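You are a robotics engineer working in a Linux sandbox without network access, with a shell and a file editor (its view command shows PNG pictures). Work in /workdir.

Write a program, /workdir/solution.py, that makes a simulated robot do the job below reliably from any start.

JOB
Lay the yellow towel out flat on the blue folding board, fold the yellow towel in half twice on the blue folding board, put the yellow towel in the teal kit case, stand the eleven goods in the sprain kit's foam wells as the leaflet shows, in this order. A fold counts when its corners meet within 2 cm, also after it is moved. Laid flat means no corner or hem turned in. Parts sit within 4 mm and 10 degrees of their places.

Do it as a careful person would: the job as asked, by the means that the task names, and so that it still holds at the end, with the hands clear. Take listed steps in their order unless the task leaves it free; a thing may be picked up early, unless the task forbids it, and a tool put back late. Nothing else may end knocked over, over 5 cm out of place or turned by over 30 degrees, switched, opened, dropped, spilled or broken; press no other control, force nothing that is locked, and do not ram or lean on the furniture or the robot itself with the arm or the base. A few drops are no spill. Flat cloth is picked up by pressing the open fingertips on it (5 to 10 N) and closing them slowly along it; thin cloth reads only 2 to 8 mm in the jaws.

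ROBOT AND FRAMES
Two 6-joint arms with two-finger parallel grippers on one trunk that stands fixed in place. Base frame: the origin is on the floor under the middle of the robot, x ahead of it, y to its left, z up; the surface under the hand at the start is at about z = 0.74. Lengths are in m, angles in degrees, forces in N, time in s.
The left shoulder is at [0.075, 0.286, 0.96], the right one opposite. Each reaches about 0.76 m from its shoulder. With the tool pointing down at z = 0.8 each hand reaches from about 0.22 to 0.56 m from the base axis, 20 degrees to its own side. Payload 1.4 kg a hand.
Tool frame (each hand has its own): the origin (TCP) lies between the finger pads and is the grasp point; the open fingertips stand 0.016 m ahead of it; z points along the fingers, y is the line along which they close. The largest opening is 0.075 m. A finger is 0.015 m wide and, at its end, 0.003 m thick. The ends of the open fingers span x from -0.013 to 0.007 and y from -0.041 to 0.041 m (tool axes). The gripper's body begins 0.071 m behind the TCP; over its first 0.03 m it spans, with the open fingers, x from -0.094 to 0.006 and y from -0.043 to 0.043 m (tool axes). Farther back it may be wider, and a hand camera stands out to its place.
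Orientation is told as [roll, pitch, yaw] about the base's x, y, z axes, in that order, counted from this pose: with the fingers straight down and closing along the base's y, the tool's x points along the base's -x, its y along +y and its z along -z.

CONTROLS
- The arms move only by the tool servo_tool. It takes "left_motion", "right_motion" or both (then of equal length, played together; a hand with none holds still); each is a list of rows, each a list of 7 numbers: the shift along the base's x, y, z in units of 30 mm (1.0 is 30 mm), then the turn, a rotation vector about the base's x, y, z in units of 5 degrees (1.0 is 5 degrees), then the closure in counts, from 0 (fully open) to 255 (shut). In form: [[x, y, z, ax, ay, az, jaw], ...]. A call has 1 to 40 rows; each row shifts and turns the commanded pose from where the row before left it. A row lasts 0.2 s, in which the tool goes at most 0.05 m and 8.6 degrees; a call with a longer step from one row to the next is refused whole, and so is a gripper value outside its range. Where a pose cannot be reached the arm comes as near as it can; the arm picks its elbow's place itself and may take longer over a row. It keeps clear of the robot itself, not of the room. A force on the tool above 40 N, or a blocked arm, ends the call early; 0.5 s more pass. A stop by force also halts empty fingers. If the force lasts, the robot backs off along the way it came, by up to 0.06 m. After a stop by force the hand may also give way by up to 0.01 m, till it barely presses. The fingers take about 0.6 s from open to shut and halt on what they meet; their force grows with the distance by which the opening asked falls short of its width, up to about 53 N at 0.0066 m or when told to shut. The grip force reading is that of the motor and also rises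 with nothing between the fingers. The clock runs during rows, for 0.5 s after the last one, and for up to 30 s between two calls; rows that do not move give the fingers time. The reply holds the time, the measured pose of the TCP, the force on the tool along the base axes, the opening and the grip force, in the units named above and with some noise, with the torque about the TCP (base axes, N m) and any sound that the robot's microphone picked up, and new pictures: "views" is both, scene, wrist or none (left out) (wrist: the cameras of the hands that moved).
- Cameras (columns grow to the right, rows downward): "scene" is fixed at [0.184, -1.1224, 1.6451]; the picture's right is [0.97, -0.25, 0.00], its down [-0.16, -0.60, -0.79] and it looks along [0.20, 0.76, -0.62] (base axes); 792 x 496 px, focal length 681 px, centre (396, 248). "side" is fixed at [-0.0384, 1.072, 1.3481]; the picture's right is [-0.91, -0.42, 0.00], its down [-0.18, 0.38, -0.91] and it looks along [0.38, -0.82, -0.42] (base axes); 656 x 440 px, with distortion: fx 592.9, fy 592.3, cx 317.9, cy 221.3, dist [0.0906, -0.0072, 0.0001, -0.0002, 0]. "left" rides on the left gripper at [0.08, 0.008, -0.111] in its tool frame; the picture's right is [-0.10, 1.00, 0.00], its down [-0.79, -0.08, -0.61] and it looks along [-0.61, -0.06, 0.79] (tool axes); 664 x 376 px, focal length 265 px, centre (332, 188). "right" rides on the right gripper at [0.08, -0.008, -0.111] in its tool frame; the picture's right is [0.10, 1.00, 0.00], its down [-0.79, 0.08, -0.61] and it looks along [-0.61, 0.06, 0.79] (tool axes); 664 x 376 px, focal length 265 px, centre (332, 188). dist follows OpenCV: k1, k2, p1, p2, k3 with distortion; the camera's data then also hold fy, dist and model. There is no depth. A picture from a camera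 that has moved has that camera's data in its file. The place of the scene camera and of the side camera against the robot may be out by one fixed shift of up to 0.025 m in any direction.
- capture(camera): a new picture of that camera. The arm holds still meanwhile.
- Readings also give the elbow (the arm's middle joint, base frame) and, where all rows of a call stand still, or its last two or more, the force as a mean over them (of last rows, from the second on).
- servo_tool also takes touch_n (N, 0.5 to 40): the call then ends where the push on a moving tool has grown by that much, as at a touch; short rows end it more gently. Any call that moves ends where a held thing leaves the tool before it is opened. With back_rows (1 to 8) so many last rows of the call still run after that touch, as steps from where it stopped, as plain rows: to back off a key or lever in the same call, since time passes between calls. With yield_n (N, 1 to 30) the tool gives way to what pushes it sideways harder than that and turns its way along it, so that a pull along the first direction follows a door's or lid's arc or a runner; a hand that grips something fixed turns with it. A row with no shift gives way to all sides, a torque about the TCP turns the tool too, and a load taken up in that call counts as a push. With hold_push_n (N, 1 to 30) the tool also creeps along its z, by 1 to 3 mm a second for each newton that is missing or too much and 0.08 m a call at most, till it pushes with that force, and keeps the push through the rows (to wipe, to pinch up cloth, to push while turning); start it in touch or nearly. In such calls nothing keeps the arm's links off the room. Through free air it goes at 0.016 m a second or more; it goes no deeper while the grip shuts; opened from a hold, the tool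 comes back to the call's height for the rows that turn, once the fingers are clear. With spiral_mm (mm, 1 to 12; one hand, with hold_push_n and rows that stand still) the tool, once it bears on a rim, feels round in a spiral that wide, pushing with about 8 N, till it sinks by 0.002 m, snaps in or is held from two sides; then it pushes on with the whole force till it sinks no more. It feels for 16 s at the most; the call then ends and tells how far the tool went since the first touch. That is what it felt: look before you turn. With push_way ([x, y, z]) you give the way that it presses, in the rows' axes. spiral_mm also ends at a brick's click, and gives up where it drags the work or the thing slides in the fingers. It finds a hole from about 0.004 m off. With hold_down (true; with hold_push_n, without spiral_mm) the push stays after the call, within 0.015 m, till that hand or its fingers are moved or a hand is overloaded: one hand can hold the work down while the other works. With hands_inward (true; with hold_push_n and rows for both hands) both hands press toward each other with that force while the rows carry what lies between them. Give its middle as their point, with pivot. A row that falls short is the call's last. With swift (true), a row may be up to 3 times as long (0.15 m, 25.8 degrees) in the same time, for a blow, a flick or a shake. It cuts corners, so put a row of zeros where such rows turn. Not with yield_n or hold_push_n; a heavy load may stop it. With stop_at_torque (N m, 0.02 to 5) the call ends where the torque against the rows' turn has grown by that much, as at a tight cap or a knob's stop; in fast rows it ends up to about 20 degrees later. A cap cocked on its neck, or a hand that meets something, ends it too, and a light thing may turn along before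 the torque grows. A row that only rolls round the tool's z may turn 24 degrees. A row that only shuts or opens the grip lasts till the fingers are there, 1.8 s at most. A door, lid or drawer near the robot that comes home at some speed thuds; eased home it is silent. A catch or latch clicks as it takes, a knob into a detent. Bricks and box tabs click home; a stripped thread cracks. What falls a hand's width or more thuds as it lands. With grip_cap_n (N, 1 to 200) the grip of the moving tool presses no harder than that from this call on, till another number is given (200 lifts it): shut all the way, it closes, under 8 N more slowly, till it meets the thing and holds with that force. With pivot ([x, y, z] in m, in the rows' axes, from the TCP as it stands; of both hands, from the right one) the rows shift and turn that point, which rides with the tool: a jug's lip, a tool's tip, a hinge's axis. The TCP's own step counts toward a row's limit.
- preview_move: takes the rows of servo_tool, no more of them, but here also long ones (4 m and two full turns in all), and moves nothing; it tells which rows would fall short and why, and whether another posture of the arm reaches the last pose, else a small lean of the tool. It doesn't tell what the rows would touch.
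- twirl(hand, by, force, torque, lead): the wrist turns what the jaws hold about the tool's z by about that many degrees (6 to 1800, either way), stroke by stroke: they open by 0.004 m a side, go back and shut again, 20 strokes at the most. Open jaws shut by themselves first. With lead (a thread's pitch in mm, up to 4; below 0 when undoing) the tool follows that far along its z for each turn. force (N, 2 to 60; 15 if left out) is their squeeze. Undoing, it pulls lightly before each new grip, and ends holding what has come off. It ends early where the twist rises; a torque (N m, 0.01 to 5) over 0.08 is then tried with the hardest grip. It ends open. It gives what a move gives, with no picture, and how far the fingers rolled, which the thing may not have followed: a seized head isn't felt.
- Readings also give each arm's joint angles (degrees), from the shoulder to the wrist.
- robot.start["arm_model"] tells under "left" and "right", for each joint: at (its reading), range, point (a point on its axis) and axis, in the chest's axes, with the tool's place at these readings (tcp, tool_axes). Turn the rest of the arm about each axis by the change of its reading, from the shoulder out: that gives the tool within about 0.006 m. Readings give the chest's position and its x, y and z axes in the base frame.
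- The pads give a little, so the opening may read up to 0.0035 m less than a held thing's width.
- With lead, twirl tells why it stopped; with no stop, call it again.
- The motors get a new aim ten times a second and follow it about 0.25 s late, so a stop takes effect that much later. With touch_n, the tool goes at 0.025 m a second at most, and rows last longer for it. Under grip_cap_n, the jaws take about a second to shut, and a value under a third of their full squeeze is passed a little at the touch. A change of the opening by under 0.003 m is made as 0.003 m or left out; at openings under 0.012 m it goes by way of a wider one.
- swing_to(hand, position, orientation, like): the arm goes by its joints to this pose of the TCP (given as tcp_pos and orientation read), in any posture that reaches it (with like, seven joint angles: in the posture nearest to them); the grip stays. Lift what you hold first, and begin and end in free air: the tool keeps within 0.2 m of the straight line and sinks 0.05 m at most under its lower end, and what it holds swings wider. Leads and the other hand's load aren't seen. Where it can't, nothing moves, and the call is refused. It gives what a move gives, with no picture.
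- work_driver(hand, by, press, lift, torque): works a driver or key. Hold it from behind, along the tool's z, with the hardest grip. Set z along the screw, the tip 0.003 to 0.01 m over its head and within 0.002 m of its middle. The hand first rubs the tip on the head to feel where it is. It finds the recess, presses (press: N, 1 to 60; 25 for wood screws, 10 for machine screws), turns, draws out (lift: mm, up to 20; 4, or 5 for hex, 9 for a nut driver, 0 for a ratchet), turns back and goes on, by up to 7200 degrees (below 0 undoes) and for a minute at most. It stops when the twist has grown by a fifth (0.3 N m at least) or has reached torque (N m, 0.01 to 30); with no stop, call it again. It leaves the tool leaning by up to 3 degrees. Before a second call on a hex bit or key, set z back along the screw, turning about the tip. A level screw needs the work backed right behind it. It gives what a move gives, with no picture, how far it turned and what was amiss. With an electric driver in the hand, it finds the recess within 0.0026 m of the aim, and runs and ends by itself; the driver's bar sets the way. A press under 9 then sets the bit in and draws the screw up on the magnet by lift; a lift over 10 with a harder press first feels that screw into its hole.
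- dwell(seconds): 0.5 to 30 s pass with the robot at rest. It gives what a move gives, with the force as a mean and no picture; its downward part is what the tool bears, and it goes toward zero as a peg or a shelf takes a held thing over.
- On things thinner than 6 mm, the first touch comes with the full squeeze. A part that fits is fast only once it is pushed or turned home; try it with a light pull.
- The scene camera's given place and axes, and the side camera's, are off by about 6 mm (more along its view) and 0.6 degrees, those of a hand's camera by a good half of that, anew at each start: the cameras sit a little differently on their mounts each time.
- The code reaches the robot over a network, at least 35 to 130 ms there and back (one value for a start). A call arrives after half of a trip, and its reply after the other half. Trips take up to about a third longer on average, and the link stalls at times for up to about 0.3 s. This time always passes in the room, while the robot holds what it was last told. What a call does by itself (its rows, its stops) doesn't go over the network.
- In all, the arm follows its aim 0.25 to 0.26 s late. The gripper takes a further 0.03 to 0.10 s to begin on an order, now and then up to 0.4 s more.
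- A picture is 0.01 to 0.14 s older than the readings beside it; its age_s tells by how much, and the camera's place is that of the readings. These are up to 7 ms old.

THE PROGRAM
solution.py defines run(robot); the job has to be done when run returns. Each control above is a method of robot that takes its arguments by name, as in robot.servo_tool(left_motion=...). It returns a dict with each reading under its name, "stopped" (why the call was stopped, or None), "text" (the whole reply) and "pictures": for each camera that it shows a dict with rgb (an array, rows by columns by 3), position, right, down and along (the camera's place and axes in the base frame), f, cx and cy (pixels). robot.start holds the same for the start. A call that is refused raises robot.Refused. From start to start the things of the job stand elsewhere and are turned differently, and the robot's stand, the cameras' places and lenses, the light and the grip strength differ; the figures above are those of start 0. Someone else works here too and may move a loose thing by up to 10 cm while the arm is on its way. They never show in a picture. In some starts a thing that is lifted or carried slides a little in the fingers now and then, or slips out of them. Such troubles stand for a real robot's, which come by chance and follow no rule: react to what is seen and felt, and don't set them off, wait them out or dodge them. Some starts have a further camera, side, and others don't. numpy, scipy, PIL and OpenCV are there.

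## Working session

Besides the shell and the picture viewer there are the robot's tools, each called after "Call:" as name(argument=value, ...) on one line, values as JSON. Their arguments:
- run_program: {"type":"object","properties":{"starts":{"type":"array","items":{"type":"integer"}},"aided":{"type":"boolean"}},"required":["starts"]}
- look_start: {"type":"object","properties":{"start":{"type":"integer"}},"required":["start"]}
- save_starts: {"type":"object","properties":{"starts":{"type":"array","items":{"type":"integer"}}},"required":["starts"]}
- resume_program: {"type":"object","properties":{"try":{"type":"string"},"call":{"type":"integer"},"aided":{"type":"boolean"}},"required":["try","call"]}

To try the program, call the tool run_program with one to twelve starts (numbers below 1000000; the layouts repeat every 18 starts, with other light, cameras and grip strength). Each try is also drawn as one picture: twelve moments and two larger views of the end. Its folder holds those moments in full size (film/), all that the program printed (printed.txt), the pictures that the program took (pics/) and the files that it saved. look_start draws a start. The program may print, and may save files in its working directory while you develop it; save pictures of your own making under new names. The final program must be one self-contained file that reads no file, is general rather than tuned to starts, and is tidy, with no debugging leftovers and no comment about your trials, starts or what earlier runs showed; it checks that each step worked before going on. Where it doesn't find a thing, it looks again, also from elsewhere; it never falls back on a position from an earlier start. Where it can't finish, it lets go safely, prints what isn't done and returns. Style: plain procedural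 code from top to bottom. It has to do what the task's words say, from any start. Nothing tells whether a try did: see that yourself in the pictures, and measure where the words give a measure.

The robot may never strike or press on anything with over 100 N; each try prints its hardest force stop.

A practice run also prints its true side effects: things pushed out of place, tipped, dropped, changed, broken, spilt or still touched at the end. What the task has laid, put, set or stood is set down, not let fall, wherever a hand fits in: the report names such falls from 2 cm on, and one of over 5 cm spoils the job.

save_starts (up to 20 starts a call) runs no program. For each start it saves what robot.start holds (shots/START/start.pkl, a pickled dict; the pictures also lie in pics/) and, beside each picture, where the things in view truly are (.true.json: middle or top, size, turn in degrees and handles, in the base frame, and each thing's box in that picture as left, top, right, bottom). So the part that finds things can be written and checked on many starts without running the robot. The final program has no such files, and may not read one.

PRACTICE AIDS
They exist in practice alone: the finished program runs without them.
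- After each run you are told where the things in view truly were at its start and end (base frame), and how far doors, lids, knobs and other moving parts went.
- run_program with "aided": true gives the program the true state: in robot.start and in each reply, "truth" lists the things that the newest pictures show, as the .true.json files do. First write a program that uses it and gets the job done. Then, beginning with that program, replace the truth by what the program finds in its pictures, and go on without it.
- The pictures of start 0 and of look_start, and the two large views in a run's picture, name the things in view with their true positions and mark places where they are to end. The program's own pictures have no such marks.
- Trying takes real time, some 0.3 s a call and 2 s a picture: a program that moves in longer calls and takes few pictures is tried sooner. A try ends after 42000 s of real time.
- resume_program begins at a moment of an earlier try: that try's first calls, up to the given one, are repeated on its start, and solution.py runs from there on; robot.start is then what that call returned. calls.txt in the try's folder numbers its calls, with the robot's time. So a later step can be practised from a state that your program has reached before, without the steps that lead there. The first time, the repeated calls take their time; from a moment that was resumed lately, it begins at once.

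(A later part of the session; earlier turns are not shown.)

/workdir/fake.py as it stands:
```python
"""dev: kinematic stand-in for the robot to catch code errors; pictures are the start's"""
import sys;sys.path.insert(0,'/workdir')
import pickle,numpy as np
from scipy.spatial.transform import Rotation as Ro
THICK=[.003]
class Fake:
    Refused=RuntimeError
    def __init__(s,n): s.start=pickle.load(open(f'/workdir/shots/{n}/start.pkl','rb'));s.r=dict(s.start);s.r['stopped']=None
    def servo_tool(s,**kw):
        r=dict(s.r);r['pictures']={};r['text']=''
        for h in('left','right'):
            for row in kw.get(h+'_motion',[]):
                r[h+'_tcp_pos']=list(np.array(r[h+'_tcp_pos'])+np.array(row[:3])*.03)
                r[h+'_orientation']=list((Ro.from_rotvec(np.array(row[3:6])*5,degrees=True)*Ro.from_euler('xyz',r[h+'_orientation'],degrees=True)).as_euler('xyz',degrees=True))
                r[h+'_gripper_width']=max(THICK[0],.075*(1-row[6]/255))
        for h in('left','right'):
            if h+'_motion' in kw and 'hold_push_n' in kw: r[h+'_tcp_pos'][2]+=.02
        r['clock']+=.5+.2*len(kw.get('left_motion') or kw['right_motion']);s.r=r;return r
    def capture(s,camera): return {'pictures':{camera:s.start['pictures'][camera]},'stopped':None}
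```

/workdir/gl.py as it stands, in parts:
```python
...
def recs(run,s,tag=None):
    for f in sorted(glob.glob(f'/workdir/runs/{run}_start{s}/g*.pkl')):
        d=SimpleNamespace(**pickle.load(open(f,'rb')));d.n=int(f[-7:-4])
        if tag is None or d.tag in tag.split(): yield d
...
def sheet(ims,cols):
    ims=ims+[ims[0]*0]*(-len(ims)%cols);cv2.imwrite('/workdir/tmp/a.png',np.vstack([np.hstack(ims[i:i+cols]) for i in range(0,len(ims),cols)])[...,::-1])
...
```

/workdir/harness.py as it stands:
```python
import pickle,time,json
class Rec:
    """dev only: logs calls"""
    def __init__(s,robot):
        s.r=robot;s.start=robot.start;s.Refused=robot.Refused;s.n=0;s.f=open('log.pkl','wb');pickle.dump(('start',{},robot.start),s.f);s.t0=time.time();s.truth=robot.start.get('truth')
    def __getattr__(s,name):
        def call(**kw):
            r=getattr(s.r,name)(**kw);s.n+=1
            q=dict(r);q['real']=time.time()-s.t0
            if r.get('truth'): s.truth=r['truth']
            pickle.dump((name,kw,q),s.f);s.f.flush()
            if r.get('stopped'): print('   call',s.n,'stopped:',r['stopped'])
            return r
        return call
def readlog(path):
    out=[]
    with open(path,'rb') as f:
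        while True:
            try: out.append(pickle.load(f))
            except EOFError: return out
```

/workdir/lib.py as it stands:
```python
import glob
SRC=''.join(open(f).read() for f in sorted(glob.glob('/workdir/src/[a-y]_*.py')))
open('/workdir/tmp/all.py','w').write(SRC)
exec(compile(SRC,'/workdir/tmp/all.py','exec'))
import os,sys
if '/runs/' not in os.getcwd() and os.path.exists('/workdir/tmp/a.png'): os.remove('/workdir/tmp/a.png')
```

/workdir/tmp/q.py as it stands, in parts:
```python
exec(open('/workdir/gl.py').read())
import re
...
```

```bash
cd /workdir && ls runs | tail -30; for s in 463 481 499 517; do echo "=== $s"; uniq runs/033_start$s/dev.txt | cut -c1-220 | head -60; done
```

```text
029_start79
029_start80
029_start81
029_start82
029_start83
029_start84
029_start85
029_start86
029_start87
029_start88
031_start100
031_start101
031_start102
031_start103
031_start104
031_start105
031_start106
031_start107
031_start108
031_start109
031_start110
031_start111
033_start103
033_start409
033_start427
033_start445
033_start463
033_start481
033_start499
033_start517
=== 463
s1+9 s2+1 s3+1 
0ban t-35 c1.4 g4 #9 see [-1,0,0]0/0 w41 |11 [1,1,-1]12/12 |11 [0,0,-1]2/2 in =>  ok  [1,1,0]0/0 t44 r1 
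1ban t-32 c1.2 g8 #25 see [-1,-1,0]0/0 w41 |11 [1,1,-2]11/12 |11 [0,0,-1]2/3 in =>  ok  [0,0,0]0/0 t73 r1 
2jar t-27 c0.6 g12 #40 NEW12 jar [299,-425] [0,1,-1]0/0 m0.92 GONE12 jar [294,-359] ? MISSED(a good is not where it was) 
2jar t-27 c0.5 g13 #42 see [0,0,-1]0/0 w38 |11 [-1,0,0]12/11 |11 [-1,0,0]5/4 in =>  ok  [1,2,0]0/0 t108 r2 
3can t-29 c0.9 g17 #57 see [1,1,0]0/0 w34 |11 [-2,0,1]11/9 |11 [-2,-1,1]2/0 in =>  ok  [-1,1,0]0/0 t136 r3 
4rol t-25 c0.7 g21 #73 see [0,0,0]0/0 w38 |11 [-1,0,2]12/13 |10 [0,0,1]1/4 in =>  ok  [1,0,0]0/0 t164 r4 
5rol t-22 c0.6 g25 #89 see [0,1,0]0/0 w41 |11 [-1,0,1]13/13 |11 [0,0,0]2/4 in =>  ok  [1,1,0]0/0 t193 r4 
HOVER c4.6 
   a0 #107 off [1,0,0] tilt 65/65 cam [625,-373,792] box [773,-395,738] m0.66 F [-0.5, -0.4, 2.1] play [1, 1, 1, -1, -1, 1] vial [('[640,-323,766]', 0)] 
   up0 #110 off [8,-1,11] tilt 67/65 cam [632,-375,829] box [774,-396,739] m0.82 F [4.0, -0.4, -2.6] play [1, -1, 1, 1, -1, -1] vial [('[640,-323,766]', 0)] 
   dn0 #113 off [4,-1,16] tilt 67/65 cam [629,-374,804] box [770,-395,738] m0.70 F [-1.1, -1.0, 2.1] play [1, 1, 1, -1, -1, -1] vial [('[640,-323,766]', 0)] vial [('[640,-323,766]', 0)] 
HOVER c4.6 
   a1 #119 off [7,-2,23] tilt 68/65 cam [633,-373,809] box [768,-395,736] m0.79 F [-4.3, -0.9, 1.8] play [1, 1, -1, 1, -1, 1] vial [('[640,-323,766]', 0)] vial [('[640,-323,766]', 0)] 
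HOVER c4.6 
   a2 #125 off [-5,-2,0] tilt 65/65 cam [619,-379,793] box [770,-396,736] m0.67 F [-0.4, -1.0, 2.6] play [1, 1, -1, -1, -1, 1] vial [('[640,-323,766]', 0)] 
   up2 #128 off [-8,-1,-10] tilt 64/65 cam [615,-378,816] box [770,-396,739] m0.64 F [1.4, -0.5, -2.7] play [1, 1, -1, 1, -1, -1] vial [('[640,-323,766]', 0)] 
   dn2 #131 off [-7,0,-2] tilt 64/65 cam [617,-378,794] box [772,-396,736] m0.67 F [-8.0, 0.2, 2.2] play [1, 1, -1, -1, -1, -1] vial [('[640,-323,766]', 0)] vial [('[640,-323,766]', 0)] 
6box* t-65 c4.7 g39 #135 NEW39 box [818,-429] ? m0.86 GONE39 box [770,-395] [-1,1,0]0/0 MISSED(a good is not where it was) NEW40 box [762,-394] [-9,2,0]0/0 m0.67 MISSED(a good seems out of reach) 
6box* t-62 c3.5 g41 #139 {#140 32 (right hand): the arm was blocked; the commanded pos} GONE41 box [762,-394] [-9,2,0]0/0 MISSED(a good is not where it was) NEW42 box [768,-395] [-3,1,0]0/0 m0.70 MISSED(a good seems out 
6box* t-65 c4.4 g43 #144 see [0,0,0]0/0 w39 |00 [1,-4,-1]0/1 
6box t-22 c0.8 g47 #160 see [-3,1,0]0/0 w22 |11 [0,0,-1]12/12 |11 [-1,1,-1]2/1 in =>  ok +1 [1,0,0]0/0 t363 r8 
7via t-25 c0.5 g52 #177 see [0,1,0]0/0 w15 |11 [0,1,0]15/19 |11 [0,1,-1]2/6 in =>  ok  [0,0,0]0/0 t389 r8 
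8via t-19 c0.5 g56 #192 see [0,0,0]0/0 w15 |11 [0,2,-1]15/16 |10 [0,1,-2]2/3 in =>  ok  [0,1,0]0/0 t418 r9 
9via t-14 c0.2 g60 #208 see [0,1,0]0/0 w15 |10 [0,1,0]15/16 |10 [0,2,-1]3/3 in =>  ok  [0,2,0]0/0 t443 r9 
10via t-32 c1.2 g64 #223 see [-1,1,0]0/0 w15 |10 [-1,1,1]16/16 |00 [-3,-2,-1]4/3 in =>  ok  [0,2,0]0/0 t472 r10 => box ok +1 [1,0,0]0/0 t478 r10 
DONE
=== 481
s1+8 s2+1 s3+2 
0ban t-35 c1.2 g4 #9 see [-3,-1,0]0/0 w41 |11 [0,0,-1]12/12 |11 [-1,-1,0]2/1 in =>  ok  [0,0,0]0/0 t52 r1 
1ban t-32 c1.1 g8 #27 see [-2,-1,0]0/0 w41 |11 [0,1,-1]12/12 |11 [0,0,-1]2/2 in =>  ok  [1,0,0]0/0 t82 r2 
2jar t-27 c0.6 g12 #42 see [0,1,0]0/0 w38 |11 [-2,0,0]11/11 |11 [-1,1,1]6/2 in =>  ok  [-1,2,0]0/0 t112 r2 
3can t-29 c0.9 g16 #57 see [0,1,0]0/0 w34 |11 [-2,-1,1]11/11 |11 [-2,0,1]2/2 in =>  ok  [-1,1,0]0/0 t140 r3 
4rol t-25 c0.7 g20 #73 see [-1,0,0]0/0 w41 |10 [0,0,0]12/13 |10 [-1,0,1]1/3 in =>  ok  [-1,3,0]0/0 t169 r4 
5rol t-19 c0.6 g24 #88 see [0,-1,0]0/0 w39 |11 [-1,-1,2]12/13 |11 [0,-1,1]2/3 in =>  ok  [1,0,0]0/0 t196 r4 
CLEAR c0.5 see [-3,1,0]0/0 w15 |10 [-2,-2,0]0/2 
HOVER c5.1 
   a0 #117 off [1,-2,1] tilt 65/65 cam [626,-357,795] box [773,-396,738] m0.64 F [0.3, -1.1, 1.8] play [1, 1, 1, -1, -1, 1] vial [] 
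   up0 #120 off [2,-1,-6] tilt 65/65 cam [627,-357,818] box [773,-395,739] m0.80 F [3.2, -0.8, -2.4] play [1, -1, 1, 1, -1, 1] vial [] 
   dn0 #123 off [3,-1,16] tilt 66/65 cam [629,-357,807] box [771,-395,738] m0.70 F [1.0, -0.3, 1.6] play [1, 1, 1, -1, -1, 1] vial [] vial [] 
HOVER c5.1 
   a1 #129 off [-3,-1,0] tilt 65/65 cam [622,-353,795] box [773,-395,739] m0.65 F [-1.0, 0.4, 1.5] play [1, 1, 1, -1, -1, 1] vial [] vial [] 
HOVER c5.1 
   a2 #135 off [-3,-2,3] tilt 65/65 cam [622,-361,797] box [770,-396,736] m0.64 F [-1.0, -0.3, 2.5] play [1, 1, -1, -1, -1, 1] vial [] 
   up2 #138 off [-8,0,-19] tilt 63/65 cam [616,-359,810] box [771,-394,737] m0.63 F [2.8, -1.4, -2.6] play [1, -1, -1, 1, -1, -1] vial [] 
   dn2 #141 off [-8,1,-13] tilt 62/65 cam [616,-359,788] box [775,-394,737] m0.65 F [-9.0, 0.9, 3.5] play [1, 1, -1, -1, -1, -1] vial [] vial [] 
6box* t-65 c5.1 g41 #145 NEW41 box [816,-434] ? m0.84 GONE41 box [769,-393] [-3,2,0]0/0 MISSED(a good is not where it was) NEW42 box [771,-394] [-2,1,0]0/0 m0.66 MISSED(a good seems out of reach) 
6box* t-65 c5.1 g43 #149 MISSED(there is no room for the fingers) 
6box* t-67 c7.1 g45 #153 see [3,-1,0]0/0 w39 {#160 [('joint 4 at its end (1 is at the shoulder)', '0.009')]} {#161 [('joint 4 at its end (1 is at the shoulder)', '0.008')]} {#162 [('joint 4 at its end (1 is at the should
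6box* t42 c1.6 g49 #172 see [2,-4,0]90/90 w39 |00 [0,0,-1]5/1 
6box t-22 c0.6 g53 #186 see [-1,0,0]0/0 w21 |11 [0,0,-1]12/12 |11 [-1,0,0]1/2 in =>  ok +1 [1,0,0]0/0 t408 r9 
7via t-25 c0.5 g58 #204 see [0,1,0]0/0 w15 |11 [-1,0,0]15/15 |11 [-1,1,0]1/2 in =>  ok  [0,0,0]0/0 t434 r9 
8via t-19 c0.5 g62 #219 see [0,0,0]0/0 w15 |11 [-1,1,1]15/16 |10 [-1,0,1]2/2 in =>  ok  [-1,0,0]0/0 t463 r10 
9via t-14 c0.4 g66 #235 see [0,1,0]0/0 w15 |10 [0,0,-1]15/16 |10 [0,0,0]2/2 in =>  ok  [-1,1,0]0/0 t490 r11 
10via* t42 c1.5 g70 #251 see [-10,1,0]90/90 w12 |00 [-2,-2,10]1/1 
10via t-17 c0.9 g73 #263 see [2,2,0]0/0 w15 |10 [1,1,-1]15/16 |10 [1,1,-2]1/3 in =>  ok  [0,1,0]0/0 t551 r12 => box ok +1 [1,0,0]0/0 t557 r12 
DONE
=== 499
s1+8 s2+2 s3+0 s4+0 s5+1 
0ban t-35 c1.2 g6 #13 see [-2,-2,0]0/0 w41 |11 [0,0,0]11/12 |11 [-1,0,-1]1/2 in =>  ok  [0,0,0]0/0 t59 r1 
1ban t-32 c1.1 g10 #31 see [-1,-1,0]0/0 w41 |11 [0,0,-1]11/12 |11 [0,0,-1]2/3 in =>  ok  [0,1,0]0/0 t89 r2 
2jar t-27 c0.6 g14 #46 see [0,0,0]0/0 w38 |11 [-1,0,1]11/11 |11 [-2,0,1]3/2 in =>  ok  [0,2,0]0/0 t122 r3 
3can t-29 c1.0 g18 #64 see [0,1,0]0/0 w34 |10 [-1,0,1]11/11 |11 [-2,0,0]2/3 in =>  ok  [-1,1,0]0/0 t149 r3 
4rol t-25 c0.7 g22 #79 NEW22 roll [527,-523] [-5,26,9]90/0 m0.79 NEW22 roll [528,-537] [1,1,0]0/0 m0.88 GONE22 roll [513,-464] ? MISSED(a good is not where it was) 
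4rol t-25 c0.7 g23 #81 see [0,-1,0]0/0 w39 |10 [-1,1,2]12/13 |10 [-1,0,1]1/3 in =>  ok  [1,-1,0]0/0 t184 r4 
5rol t-25 c1.7 g27 #96 see [-2,1,0]0/0 w40 |11 [-1,0,1]12/13 |11 [0,0,1]2/4 in =>  ok  [-1,0,0]0/0 t220 r5 
INF [772,-395,740] MISSED(a good seems out of reach) 
6box* t-65 c4.6 g32 #113 NEW32 box [819,-428] ? m0.91 GONE32 box [769,-394] [-2,1,0]0/0 MISSED(a good is not where it was) NEW33 box [765,-397] [-6,-2,0]0/0 m0.67 MISSED(a good seems out of reach) 
6box* t-62 c3.7 g34 #117 {#118 33 (right hand): the arm was blocked; the commanded pos} MISSED(there is no room for the fingers) 
6box* t-67 c6.3 g35 #120 see [0,0,0]0/0 w39 |00NOFIT [-5,3,1]1/1 
6box t-22 c0.8 g38 #132 see [-1,-1,0]0/0 w21 |11 [1,0,-1]11/12 |11 [1,0,0]1/2 in =>  ok +1 [1,0,0]0/0 t317 r7 
7via t-25 c0.5 g43 #150 see [0,1,0]0/0 w15 |11 [0,0,1]15/15 |11 [-1,0,0]2/1 in =>  ok  [-1,1,0]0/0 t346 r8 
8via t-19 c0.5 g47 #166 see [0,1,0]0/0 w15 |11 [0,1,0]15/16 |10 [1,0,-1]2/2 in =>  ok  [0,2,0]0/0 t371 r8 
9via t-14 c0.2 g51 #181 see [1,-1,0]0/0 w15 {#187 19 (right hand): the held thing left the tool; the comm} MISSED(a good has slipped out) NEW52 vial [505,-152] [-10,5,9]0/32 m0.62 
9via t-14 c0.4 g53 #189 see [1,0,9]0/31 w12 {#198 6 (right hand): the held thing left the tool; the comma} MISSED(a good has slipped out) NEW55 vial [500,-153] [7,1,12]0/73 m0.72 
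9via t-14 c0.3 g56 #201 NEW56 vial [499,-153] [6,1,12]0/73 m0.56 NEW57 vial [525,-150] [6,1,-6]90/73 m0.80 GONE57 vial [499,-153] [6,1,12]0/73 MISSED(the fingers did not close on the good) 
9via* t-37 c0.6 g58 #209 see [-1,0,0]0/0 w15 |00 [-1,-2,0]0/1 
9via* t47 c2.1 g61 #221 GONE61 vial [525,-150] [6,1,-6]90/73 MISSED(a good is not where it was) NEW62 vial [502,-153] [9,2,12]0/73 m0.68 
9via t-14 c0.3 g63 #225 NEW63 vial [526,-152] [7,2,-6]90/73 m0.81 GONE63 vial [502,-153] [9,2,12]0/73 MISSED(a good is not where it was) 
9via* t47 c2.1 g64 #227 see [20,2,-6]90/73 w15 |00 [0,-2,-15]20/18 
9via t-14 c0.3 g68 #241 see [0,-1,0]0/0 w15 |10 [2,2,-1]15/16 |10 [2,0,-2]3/2 in =>  ok  [0,1,0]0/0 t530 r11 
10via t-17 c0.5 g72 #256 see [2,0,0]0/0 w15 |10 [-1,1,0]15/15 |10 [1,-1,0]2/2 in =>  ok  [0,1,0]0/0 t559 r12 => box ok +1 [1,0,0]0/0 t565 r12 
DONE
=== 517
s1+8 s2+1 s3+2 
0ban t-35 c1.3 g4 #9 see [-2,0,0]0/0 w41 |11 [1,1,-1]12/13 |11 [0,-1,-1]2/2 in =>  ok  [0,0,0]0/0 t45 r1 
1ban t-32 c1.2 g8 #27 see [-2,-1,0]0/0 w41 |11 [0,0,-1]12/12 |11 [0,-1,-1]2/2 in =>  ok  [0,0,0]0/0 t73 r1 
2jar t-25 c0.6 g12 #42 see [0,1,0]0/0 w38 |11 [-1,0,0]12/11 |11 [-1,0,2]7/3 in =>  ok  [-1,2,0]0/0 t103 r2 
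3can t-29 c0.9 g16 #57 see [1,1,0]0/0 w34 |11 [-1,0,0]11/11 |11 [-2,0,1]2/2 in =>  ok  [-1,2,0]0/0 t130 r3 
4rol t-25 c0.7 g20 #73 see [-1,0,0]0/0 w41 |10 [-1,-1,2]13/13 |10 [0,0,0]1/4 in =>  ok  [0,1,0]0/0 t161 r4 
5rol t-19 c0.6 g24 #90 see [0,0,0]0/0 w38 |11 [0,0,1]13/13 |11 [0,0,1]1/4 in =>  ok  [2,0,0]0/0 t191 r4 
CLEAR c0.5 see [-2,1,0]0/0 w15 |10 [-1,-3,0]1/1 
HOVER c5.4 
   a0 #122 off [-1,-1,-4] tilt 64/65 cam [631,-360,794] box [777,-398,738] m0.65 F [-0.2, -0.4, 2.0] play [1, 1, 1, -1, -1, 1] vial [] 
   up0 #125 off [4,-1,3] tilt 66/65 cam [635,-359,827] box [778,-396,739] m0.79 F [4.9, -1.0, -2.1] play [1, -1, 1, 1, -1, 1] vial [] 
   dn0 #128 off [2,0,9] tilt 66/65 cam [633,-359,803] box [775,-397,738] m0.60 F [-0.4, -0.2, 1.4] play [1, 1, 1, -1, -1, 1] vial [] vial [] 
HOVER c5.4 
   a1 #134 off [-1,-1,5] tilt 65/65 cam [630,-356,800] box [774,-397,738] m0.65 F [0.3, -0.6, 2.0] play [1, 1, 1, -1, -1, 1] vial [] vial [] 
HOVER c5.4 
   a2 #140 off [-1,-2,2] tilt 65/65 cam [631,-364,797] box [774,-397,736] m0.65 F [-0.2, -0.3, 2.0] play [1, 1, -1, -1, -1, 1] vial [] 
   up2 #143 off [-3,0,-11] tilt 64/65 cam [628,-363,817] box [775,-397,738] m0.74 F [3.7, -0.3, -2.9] play [1, -1, -1, 1, -1, 1] vial [] 
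   dn2 #146 off [-3,0,3] tilt 64/65 cam [628,-363,802] box [775,-396,737] m0.66 F [-4.9, -0.4, 3.2] play [1, 1, -1, -1, -1, 1] vial [] vial [] 
6box* t-65 c5.3 g41 #150 NEW41 box [823,-435] ? m0.86 GONE41 box [772,-395] [-1,1,0]0/0 MISSED(a good is not where it was) NEW42 box [766,-398] [-7,-2,0]0/0 m0.65 MISSED(a good seems out of reach) 
6box* t-62 c4.1 g43 #154 MISSED(there is no room for the fingers) 
6box* t-65 c5.1 g44 #156 NEW45 box [813,-433] ? m0.85 GONE45 box [774,-401] [0,-5,0]0/0 MISSED(a good is not where it was) NEW46 box [771,-396] [-2,0,0]0/0 m0.66 MISSED(a good seems out of reach) 
6box* t-65 c5.0 g47 #162 see [-3,0,0]0/0 w39 |00 [-2,-5,-1]0/3 
6box t-22 c0.8 g50 #175 MISSED(there is no room for the fingers) 
6box t-40 c3.2 g51 #177 see [-1,-2,0]0/0 w39 |11 [0,1,-1]12/13 |11 [0,1,0]3/2 in =>  ok  [-1,0,0]0/0 t392 r8 
7via t-25 c0.5 g55 #192 see [0,1,0]0/0 w15 |11 [0,1,0]15/15 |11 [1,1,-1]2/2 in =>  ok  [-1,1,0]0/0 t420 r9 
8via t-19 c0.5 g59 #207 GONE59 vial [373,-345] [6,1,18]0/90 see [0,0,0]0/0 w15 |11 [1,0,0]15/15 |10 [0,1,0]2/3 in =>  ok  [0,1,0]0/0 t448 r10 NEW63 vial [392,-349] [-2,1,0]90/90 m0.73 
9via t-14 c0.2 g64 #225 see [0,1,0]0/0 w15 |10 [0,1,0]15/16 |10 [0,1,-1]3/3 in =>  ok  [-1,1,0]0/0 t478 r10 
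10via* t42 c1.6 g68 #241 see [-9,1,0]90/90 w15 |00 [-1,-4,10]0/1 
10via t-17 c0.9 g71 #253 see [0,1,0]0/0 w15 |10 [0,1,0]16/15 |10 [0,1,0]1/1 in =>  ok  [0,2,0]0/0 t541 r12 => box ok +1 [-1,0,0]0/0 t547 r12 
DONE
```

```bash
cd /workdir && cat gl.py && cat dev.py | head -80 && cat src/b_sight.py | sed -n 1,200p
```

```text
# offline access to the goods pictures of a run
exec(open('/workdir/offline.py').read())
def recs(run,s,tag=None):
    for f in sorted(glob.glob(f'/workdir/runs/{run}_start{s}/g*.pkl')):
        d=SimpleNamespace(**pickle.load(open(f,'rb')));d.n=int(f[-7:-4])
        if tag is None or d.tag in tag.split(): yield d
def crop(d,point,half,size=200,img=None):
    v=SimpleNamespace(**d.view) if isinstance(d.view,dict) else d.view;uv=project(v,point);r=max(half*v.f/norm(point-v.pose[0]),12)
    return cv2.resize(cv2.getRectSubPix((v.rgb if img is None else img).astype(np.float32),(int(2*r),int(2*r)),tuple((uv-.5).tolist())),(size,size),interpolation=cv2.INTER_CUBIC).clip(0,255).astype(np.uint8)
def sheet(ims,cols):
    ims=ims+[ims[0]*0]*(-len(ims)%cols);cv2.imwrite('/workdir/tmp/a.png',np.vstack([np.hstack(ims[i:i+cols]) for i in range(0,len(ims),cols)])[...,::-1])
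STARTS22=[0,1,2,3,4,6,7,9,10,14,16,17]
def truths(d,case=[None]):
    """true goods of a record in my frame"""
    c=[t for t in d.T if t['name']=='teal kit case' and 'centre' in t]
    if c: case[0]=np.array(c[0]['centre'][:2])
    out=[]
    for t in d.T:
        k=t['name'].split()[-1]
        if k in GOODS and case[0] is not None:
            p=at_height(from_frame(np.r_[d.x[CASE][:2],d.x[BOARD][2]],np.array(t['centre'][:2])-case[0]),t['centre'][2])
            out.append(SimpleNamespace(kind=k,foot=p-GOODS[k][1]/2*UP,axes=rot_z((t['yaw']+90)*DEG+d.x[BOARD][2]),tilt=t['tilt'],centre=p,t=t))
    return out
import pickle,json,glob,numpy as np,cv2
from PIL import Image
from tile import tile
np.set_printoptions(precision=4,suppress=True,linewidth=170)
def start(s): return pickle.load(open(f'/workdir/shots/{s}/start.pkl','rb'))
def truth(s):
    T={}
    for f in glob.glob(f'/workdir/shots/{s}/pics/*.true.json'):
        for t in json.load(open(f))['things']:
            T[(t['name'],tuple(t.get('centre',t.get('top'))))]=t
    return list(T.values())
def show(a,out='/workdir/tmp/a.png'): Image.fromarray(np.clip(a,0,255).astype(np.uint8)).save(out)
COL=[(220,0,0),(0,150,0),(0,0,230),(200,130,0),(160,0,160),(0,160,160),(0,0,0),(120,120,120)]*3
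def plot(series,w=380,h=260,title='',line=False,equal=False):
    P=np.vstack([np.c_[x,y] for x,y in series]);lo,hi=P.min(0),P.max(0);m=(hi-lo)*.06+1e-9;lo=lo-m;hi=hi+m
    if equal:
        sc=max((hi-lo)/[w,h]);c=(hi+lo)/2;lo=c-sc*np.array([w,h])/2;hi=c+sc*np.array([w,h])/2
    im=np.full((h,w,3),255,np.uint8);f=lambda x,y:(int((x-lo[0])/(hi[0]-lo[0])*w),int(h-(y-lo[1])/(hi[1]-lo[1])*h))
    for a in(0,1):
        st=10**np.floor(np.log10((hi[a]-lo[a])/2.5));st*=1 if (hi[a]-lo[a])/st<7 else 2 if (hi[a]-lo[a])/st<14 else 5
        for t in np.arange(np.ceil(lo[a]/st)*st,hi[a],st):
            p,q=(f(t,lo[1]),f(t,hi[1])) if a==0 else (f(lo[0],t),f(hi[0],t))
            cv2.line(im,p,q,(225,225,225) if abs(t)>1e-9 else (170,170,170),1);cv2.putText(im,'%.4g'%round(t,8),(p[0]+1,p[1]-2),0,.33,(0,0,0))
    for k,(x,y) in enumerate(series):
        pts=[f(a,b) for a,b in zip(x,y)]
        for p in pts: cv2.circle(im,p,2,COL[k],-1)
        if line: cv2.polylines(im,[np.array(pts)],False,COL[k])
    cv2.putText(im,title,(40,12),0,.45,(0,0,0));cv2.rectangle(im,(0,0),(w-1,h-1),(0,0,0));return im


# ---------------------------------------------------------------------------------------------- pictures

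FULL = 251


def sample(image, uv):
    """Bilinear values of an image at pixel positions."""
    flat = (uv.reshape(-1, 2) - 0.5).clip(-9, 9999).astype(np.float32)
    count = len(flat)
    grid = np.resize(flat, (count // 512 + 1, 512, 2)) if count else np.zeros((1, 1, 2), np.float32)
    values = cv2.remap(image.astype(np.float32, copy=False), grid, None, cv2.INTER_LINEAR,
                       borderMode=cv2.BORDER_REPLICATE)
    return values.reshape(-1, *image.shape[2:])[:count].reshape(uv.shape[:-1] + image.shape[2:])


def project(view, points):
    local = (points - view.pose[0]) @ view.pose[1]
    return view.centre + view.f * local[..., :2] / np.maximum(local[..., 2:], 1e-3)


def rays(view, uv):
    return at_height((uv - view.centre) / view.f, 1.0) @ view.pose[1].T


def on_level(view, uv, z):
    """Where the rays through these pixels meet a height."""
    ray = rays(view, uv)
    return view.pose[0] + ray * ((z - view.pose[0][2]) / np.minimum(ray[..., 2], -1e-3))[..., None]


def in_sight(view, uv):
    """Which pixel positions lie in the picture and are not hidden by the camera's own hand."""
    inside = (uv > 1).all(-1) & (uv < 2 * view.centre - 1).all(-1)
    return inside & (sample(view.hidden, uv) == 0)


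def behind_beam(camera, points):
    """Which points the robot's own beam hides from a camera's place."""
    low, high = ((BEAM_MIDDLE + side * BEAM_HALF - camera) / (points - camera + 1e-9) for side in (-1, 1))
    return np.maximum(np.minimum(low, high).max(-1), 0) < np.minimum(np.maximum(low, high).min(-1), 1)


def pixels_of(mask):
    return np.argwhere(mask)[:, ::-1] + 0.5


def grow(mask, pixels):
    disc = cv2.getStructuringElement(cv2.MORPH_ELLIPSE, (2 * abs(pixels) + 1,) * 2)
    return (cv2.dilate if pixels > 0 else cv2.erode)(mask.astype(np.uint8), disc) > 0


def table_pixels(view, middle, half):
    """The colours of the nearly white pixels that show a part of the table."""
    uv = np.mgrid[2:2 * view.centre[0]:4, 2:2 * view.centre[1]:4].reshape(2, -1).T
    rgb = sample(view.smooth, uv[outside_box(on_level(view, uv, TABLE_Z)[:, :2] - middle, half) < 0])
    return rgb[(np.abs(np.log(rgb / rgb[:, 1:2]) - [0, 0, -0.1]) < [0.2, 1, 0.24]).all(1) & (rgb[:, 1] > 70)]


def balance(view):
    """Take a picture's colours against the table's; what is overexposed counts as near to that as it may be."""
    view.smooth = cv2.GaussianBlur(view.rgb, (0, 0), 0.7) + 2
    near, whole = table_pixels(view, [0.38, 0.05], [0.18, 0.45]), table_pixels(view, [0.5, 0], [0.3, 0.6])
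    near = near[near.max(1, initial=0) < FULL]
    near = near[np.argsort(near[:, 1])[len(near) // 2:]]
    S.tints[view.camera] = np.vstack([S.tints.get(view.camera, [1, 1, 0.9]), near / near[:, 1:2]])[:20000]
    light = np.percentile(whole[:, 1], 87) if len(whole) > 50 else S.light.get(view.camera, 210)
    light = np.clip(light, *S.light.setdefault(view.camera, light) * np.array([0.7, 1.4]))
    shade = view.smooth / np.float32(light * np.percentile(S.tints[view.camera], 30, 0))
    view.shade = np.where(view.smooth > FULL, shade.max(2, keepdims=True), shade)


def hand_outline(hand, width):
    """The part of a wrist picture that the hand hides at an opening."""
    camera = SimpleNamespace(pose=camera_mount(hand, S.x), f=S.lens[hand][0], centre=S.lens[hand][1])
    mask = np.zeros((2 * camera.centre[::-1]).astype(int), np.uint8)
    parts = [(FINGER + [0, width / 2, 0]) * [1, side, 1] for side in (1, -1)] + [PALM]
    for part in parts:
        for first in range(0, len(part) - 4, 4):
            cv2.fillConvexPoly(mask, cv2.convexHull(project(camera, part[first:first + 8]).astype(np.int32)), 1)
    return grow(mask, 4 if hand in S.fingers_seen else 12).astype(np.float32)


def paint(view):
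    """Sort a view's pixels by their colours."""
    red, green, blue = np.moveaxis(view.shade, 2, 0)
    view.warm, view.cool, view.light = np.log(red / green), np.log(blue / green), green
    warm, cool = view.warm, view.cool
    view.blue = (cool > 0.27) & (warm > -0.33) & (warm < 0) & (green > 0.15) & (green < 0.7)
    view.teal = (warm < -0.3) & (cool > 0.04) & (cool < 0.3) & (green > 0.2)
    view.yellow = (cool < -0.25) & (warm > -0.06) & (warm < 0.2) & (green > 0.1)
    view.bare = (np.abs(warm - 0.02) < 0.13) & (cool > -0.25) & (cool < 0.09) & (green > 0.33)
    view.pale = (np.abs(warm) < 0.12) & (np.abs(cool) < 0.16) & (green > 0.55)
    view.foamy, view.likeness = np.minimum(1.3 * red - 0.3 * green, 0.5), {}


def make_view(camera, picture):
    """A picture with its camera's pose and its colours taken against the table's."""
    view = SimpleNamespace(camera=camera, f=picture["f"], centre=np.array([picture["cx"], picture["cy"]]))
    view.rgb = picture["rgb"].astype(np.float32)
    if camera in HANDS:
        place, axes = given_pose(picture)
        axes = axes @ S.mount[camera][1].T
        view.q, view.play = inverse(camera, (place - axes @ S.mount[camera][0], axes)), S.play[camera].copy()
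        view.hidden = hand_outline(camera, opening(camera))
    else:
        view.hidden = np.zeros(view.rgb.shape[:2], np.float32)
    view.slack = np.zeros(SLACK.size)
    view.pose = camera_pose(view, S.x, view.slack)
    balance(view)
    paint(view)
    if camera in HANDS and camera not in S.fingers_seen and opening(camera) > 0.07:
        see_fingers(view)
        view.pose = camera_pose(view, S.x, view.slack)
    uv = np.mgrid[2:2 * view.centre[0]:4, 2:2 * view.centre[1]:4].T
    beam = grow(behind_beam(view.pose[0], view.pose[0] + 2 * rays(view, uv)), 1).astype(np.float32)
    view.hidden = np.maximum(view.hidden, cv2.resize(beam, view.hidden.shape[::-1]))
    return view


def level_grid(middle, half, step):
    """Points of a level grid; rows run along x and columns along y."""
    x, y = (np.arange(-h, h + step / 2, step) for h in np.broadcast_to(half, 2))
    return np.stack(np.meshgrid(x, y, indexing="ij"), -1) + np.asarray(middle)[:2]


# ------------------------------------------------------------------------------------------- calibration
# One Kalman filter holds the places of the board and the case, each arm's joint errors and camera mount,
# and the scene camera's error. Every picture of the board's or the case's edges refines it.

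BOARD, CASE = slice(0, 3), slice(3, 6)
PART = {"left": slice(6, 28), "right": slice(28, 50), "scene": slice(50, 56)}
OFFSET, BACKLASH, DROOP, SHIFT = slice(0, 6), slice(6, 12), 12, slice(13, 16)
MOUNT_TURN, MOUNT_SHIFT = slice(16, 19), slice(19, 22)
ARM_MEAN = np.r_[np.zeros(6), np.array([-0.05, -0.05, 0, -0.2, -0.15, -0.25, 0.6]) * DEG, np.zeros(9)]
ARM_SPREAD = np.r_[np.array([0.7, 0.7, 0.7, 3.5, 2.5, 4, 0.1, 0.1, 0.15, 0.2, 0.2, 0.2, 0.5]) * DEG,
                   [0.005] * 3, [0.45 * DEG] * 3, [0.004] * 3]
SCENE_SPREAD = np.r_[[0.7 * DEG] * 3, [0.016] * 3]
SLACK = np.r_[np.array([0.1, 0.12, 0.15, 0.25, 0.25, 0.25]) * DEG, [0.0007] * 3]
FINGER = np.array([[x, y, z] for z, low, thick in ((0.016, -0.006, 0.003), (-0.013, -0.026, 0.011),
                                                   (-0.04, -0.07, 0.026), (-0.062, -0.094, 0.028))
                   for x, y in ((0.007, 0), (0.005, thick), (low, 0), (low, 0.003))])
PALM = np.array([[x, y, z] for z, y0 in ((-0.057, 0.036), (-0.072, 0.046), (-0.1, 0.046))
                 for x in (0.006, -0.094) for y in (-y0, y0)])
FINGER_EDGES = np.array([[(-0.023, 0.0002, -0.008), (-0.010, 0.0002, 0.010)],
                         [(0.0058, 0.0008, 0.0156), (0.0058, 0.0022, 0.0156)],
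                         [(0.006, 0.0036, 0.013), (0.006, 0.0068, -0.006)]])


def joint_errors(part, q, play):
    droop = part[DROOP] * np.cos(q[..., 1:4].sum(-1, keepdims=True)) * np.eye(6)[3]
    return part[OFFSET] + part[BACKLASH] * play + droop


def real_pose(hand, part, q, play, slack):
    tcp, axes = forward(hand, q + joint_errors(part, q, play) + slack)
    return tcp + part[SHIFT], axes


def camera_mount(hand, x):
    part = x[PART[hand]]
    return S.mount[hand][0] + part[MOUNT_SHIFT], turn_of(part[MOUNT_TURN]) @ S.mount[hand][1]


def camera_pose(view, x, slack):
    part = x[PART[view.camera]]
    if view.camera not in HANDS:
        place, axes = S.mount[view.camera]
        return place + part[3:], turn_of(part[:3]) @ axes
    tcp, axes = real_pose(view.camera, part, view.q, view.play, slack[:6])
    place, turn = camera_mount(view.camera, x)
    return tcp + axes @ place + slack[6:], axes @ turn


def given_pose(picture):
    axes = Rotation.from_matrix(np.c_[picture["right"], picture["down"], picture["along"]]).as_matrix()
    return np.array(picture["position"]), axes


def rectangle_edges(middle, half, count, extent):
    """Points and outward normals along a rectangle's sides."""
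    along = np.linspace(-extent, extent, count)[:, None]
    normals = np.array([[1, 0], [-1, 0], [0, 1], [0, -1]])
    points = [middle + (normal + along * normal[::-1]) * half for normal in normals]
    return np.vstack(points), np.repeat(normals, count, 0)


def well_edges(kind, middle):
    if kind == "box":
        return rectangle_edges(middle, BOX_HALF + WELL_PLAY, 5, 0.7)
    count = 14 if kind == "vial" else 24
    normals = direction(np.arange(count) * 2 * np.pi / count)
    return middle + normals * (GOODS[kind][0] + WELL_PLAY), normals


def picture_normals(view, points, normals):
    """Pixel positions of points on level edges, and the edges' outward normals in the picture."""
    uv = project(view, points)
    along = unit(project(view, points + 0.001 * np.cross(UP, normals)) - uv)
```

```bash
cd /workdir && cat offline.py && cat > tmp/fb1.py <<'EOF'
exec(open('/workdir/gl.py').read())
ims=[]
for s,ns in ((463,(29,30,39,40,43)),(481,(41,43,45,46,47)),(517,(41,43,45,47,48))):
    for d in recs('033',s):
        if d.n in ns:
            v=SimpleNamespace(**d.view) if isinstance(d.view,dict) else d.view
            im=cv2.resize(v.rgb.astype(np.uint8),(332,188),interpolation=cv2.INTER_AREA).copy();cv2.putText(im,'%d g%d %s'%(s,d.n,d.tag),(3,12),0,.45,(255,0,0));ims.append(im)
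sheet(ims,5)
EOF
python3 tmp/fb1.py
```

```text
import sys;sys.path.insert(0,'/workdir')
exec(open('/workdir/lib.py').read())
from harness import *
import fake,glob
np.set_printoptions(precision=3,suppress=True,linewidth=220)
def first(run,s):
    with open(f'/workdir/runs/{run}_start{s}/log.pkl','rb') as f: return pickle.load(f)[2]
def boot(run,s):
    rb=SimpleNamespace(start=first(run,s));set_up(rb);begin_calibration(rb.start['pictures'])
def revive(d):
    v=SimpleNamespace(**d);v.rgb=v.rgb.astype(np.float32);v.hidden=v.hidden.astype(np.float32);balance(v);paint(v);return v
def load(run,s,m):
    d=pickle.load(open(f'/workdir/runs/{run}_start{s}/s%02d.pkl'%m,'rb'));S.x=d['x'];S.size=d['size']
    for h in HANDS: S.q[h]=joints_for(h,rest_pose(h))
    d['views']=[revive(v) for v in d['views']];d['extra']=[revive(v) for v in d['extra']];d['shape']=towel_shape(d['views'],d['layers']);return SimpleNamespace(**d)
```

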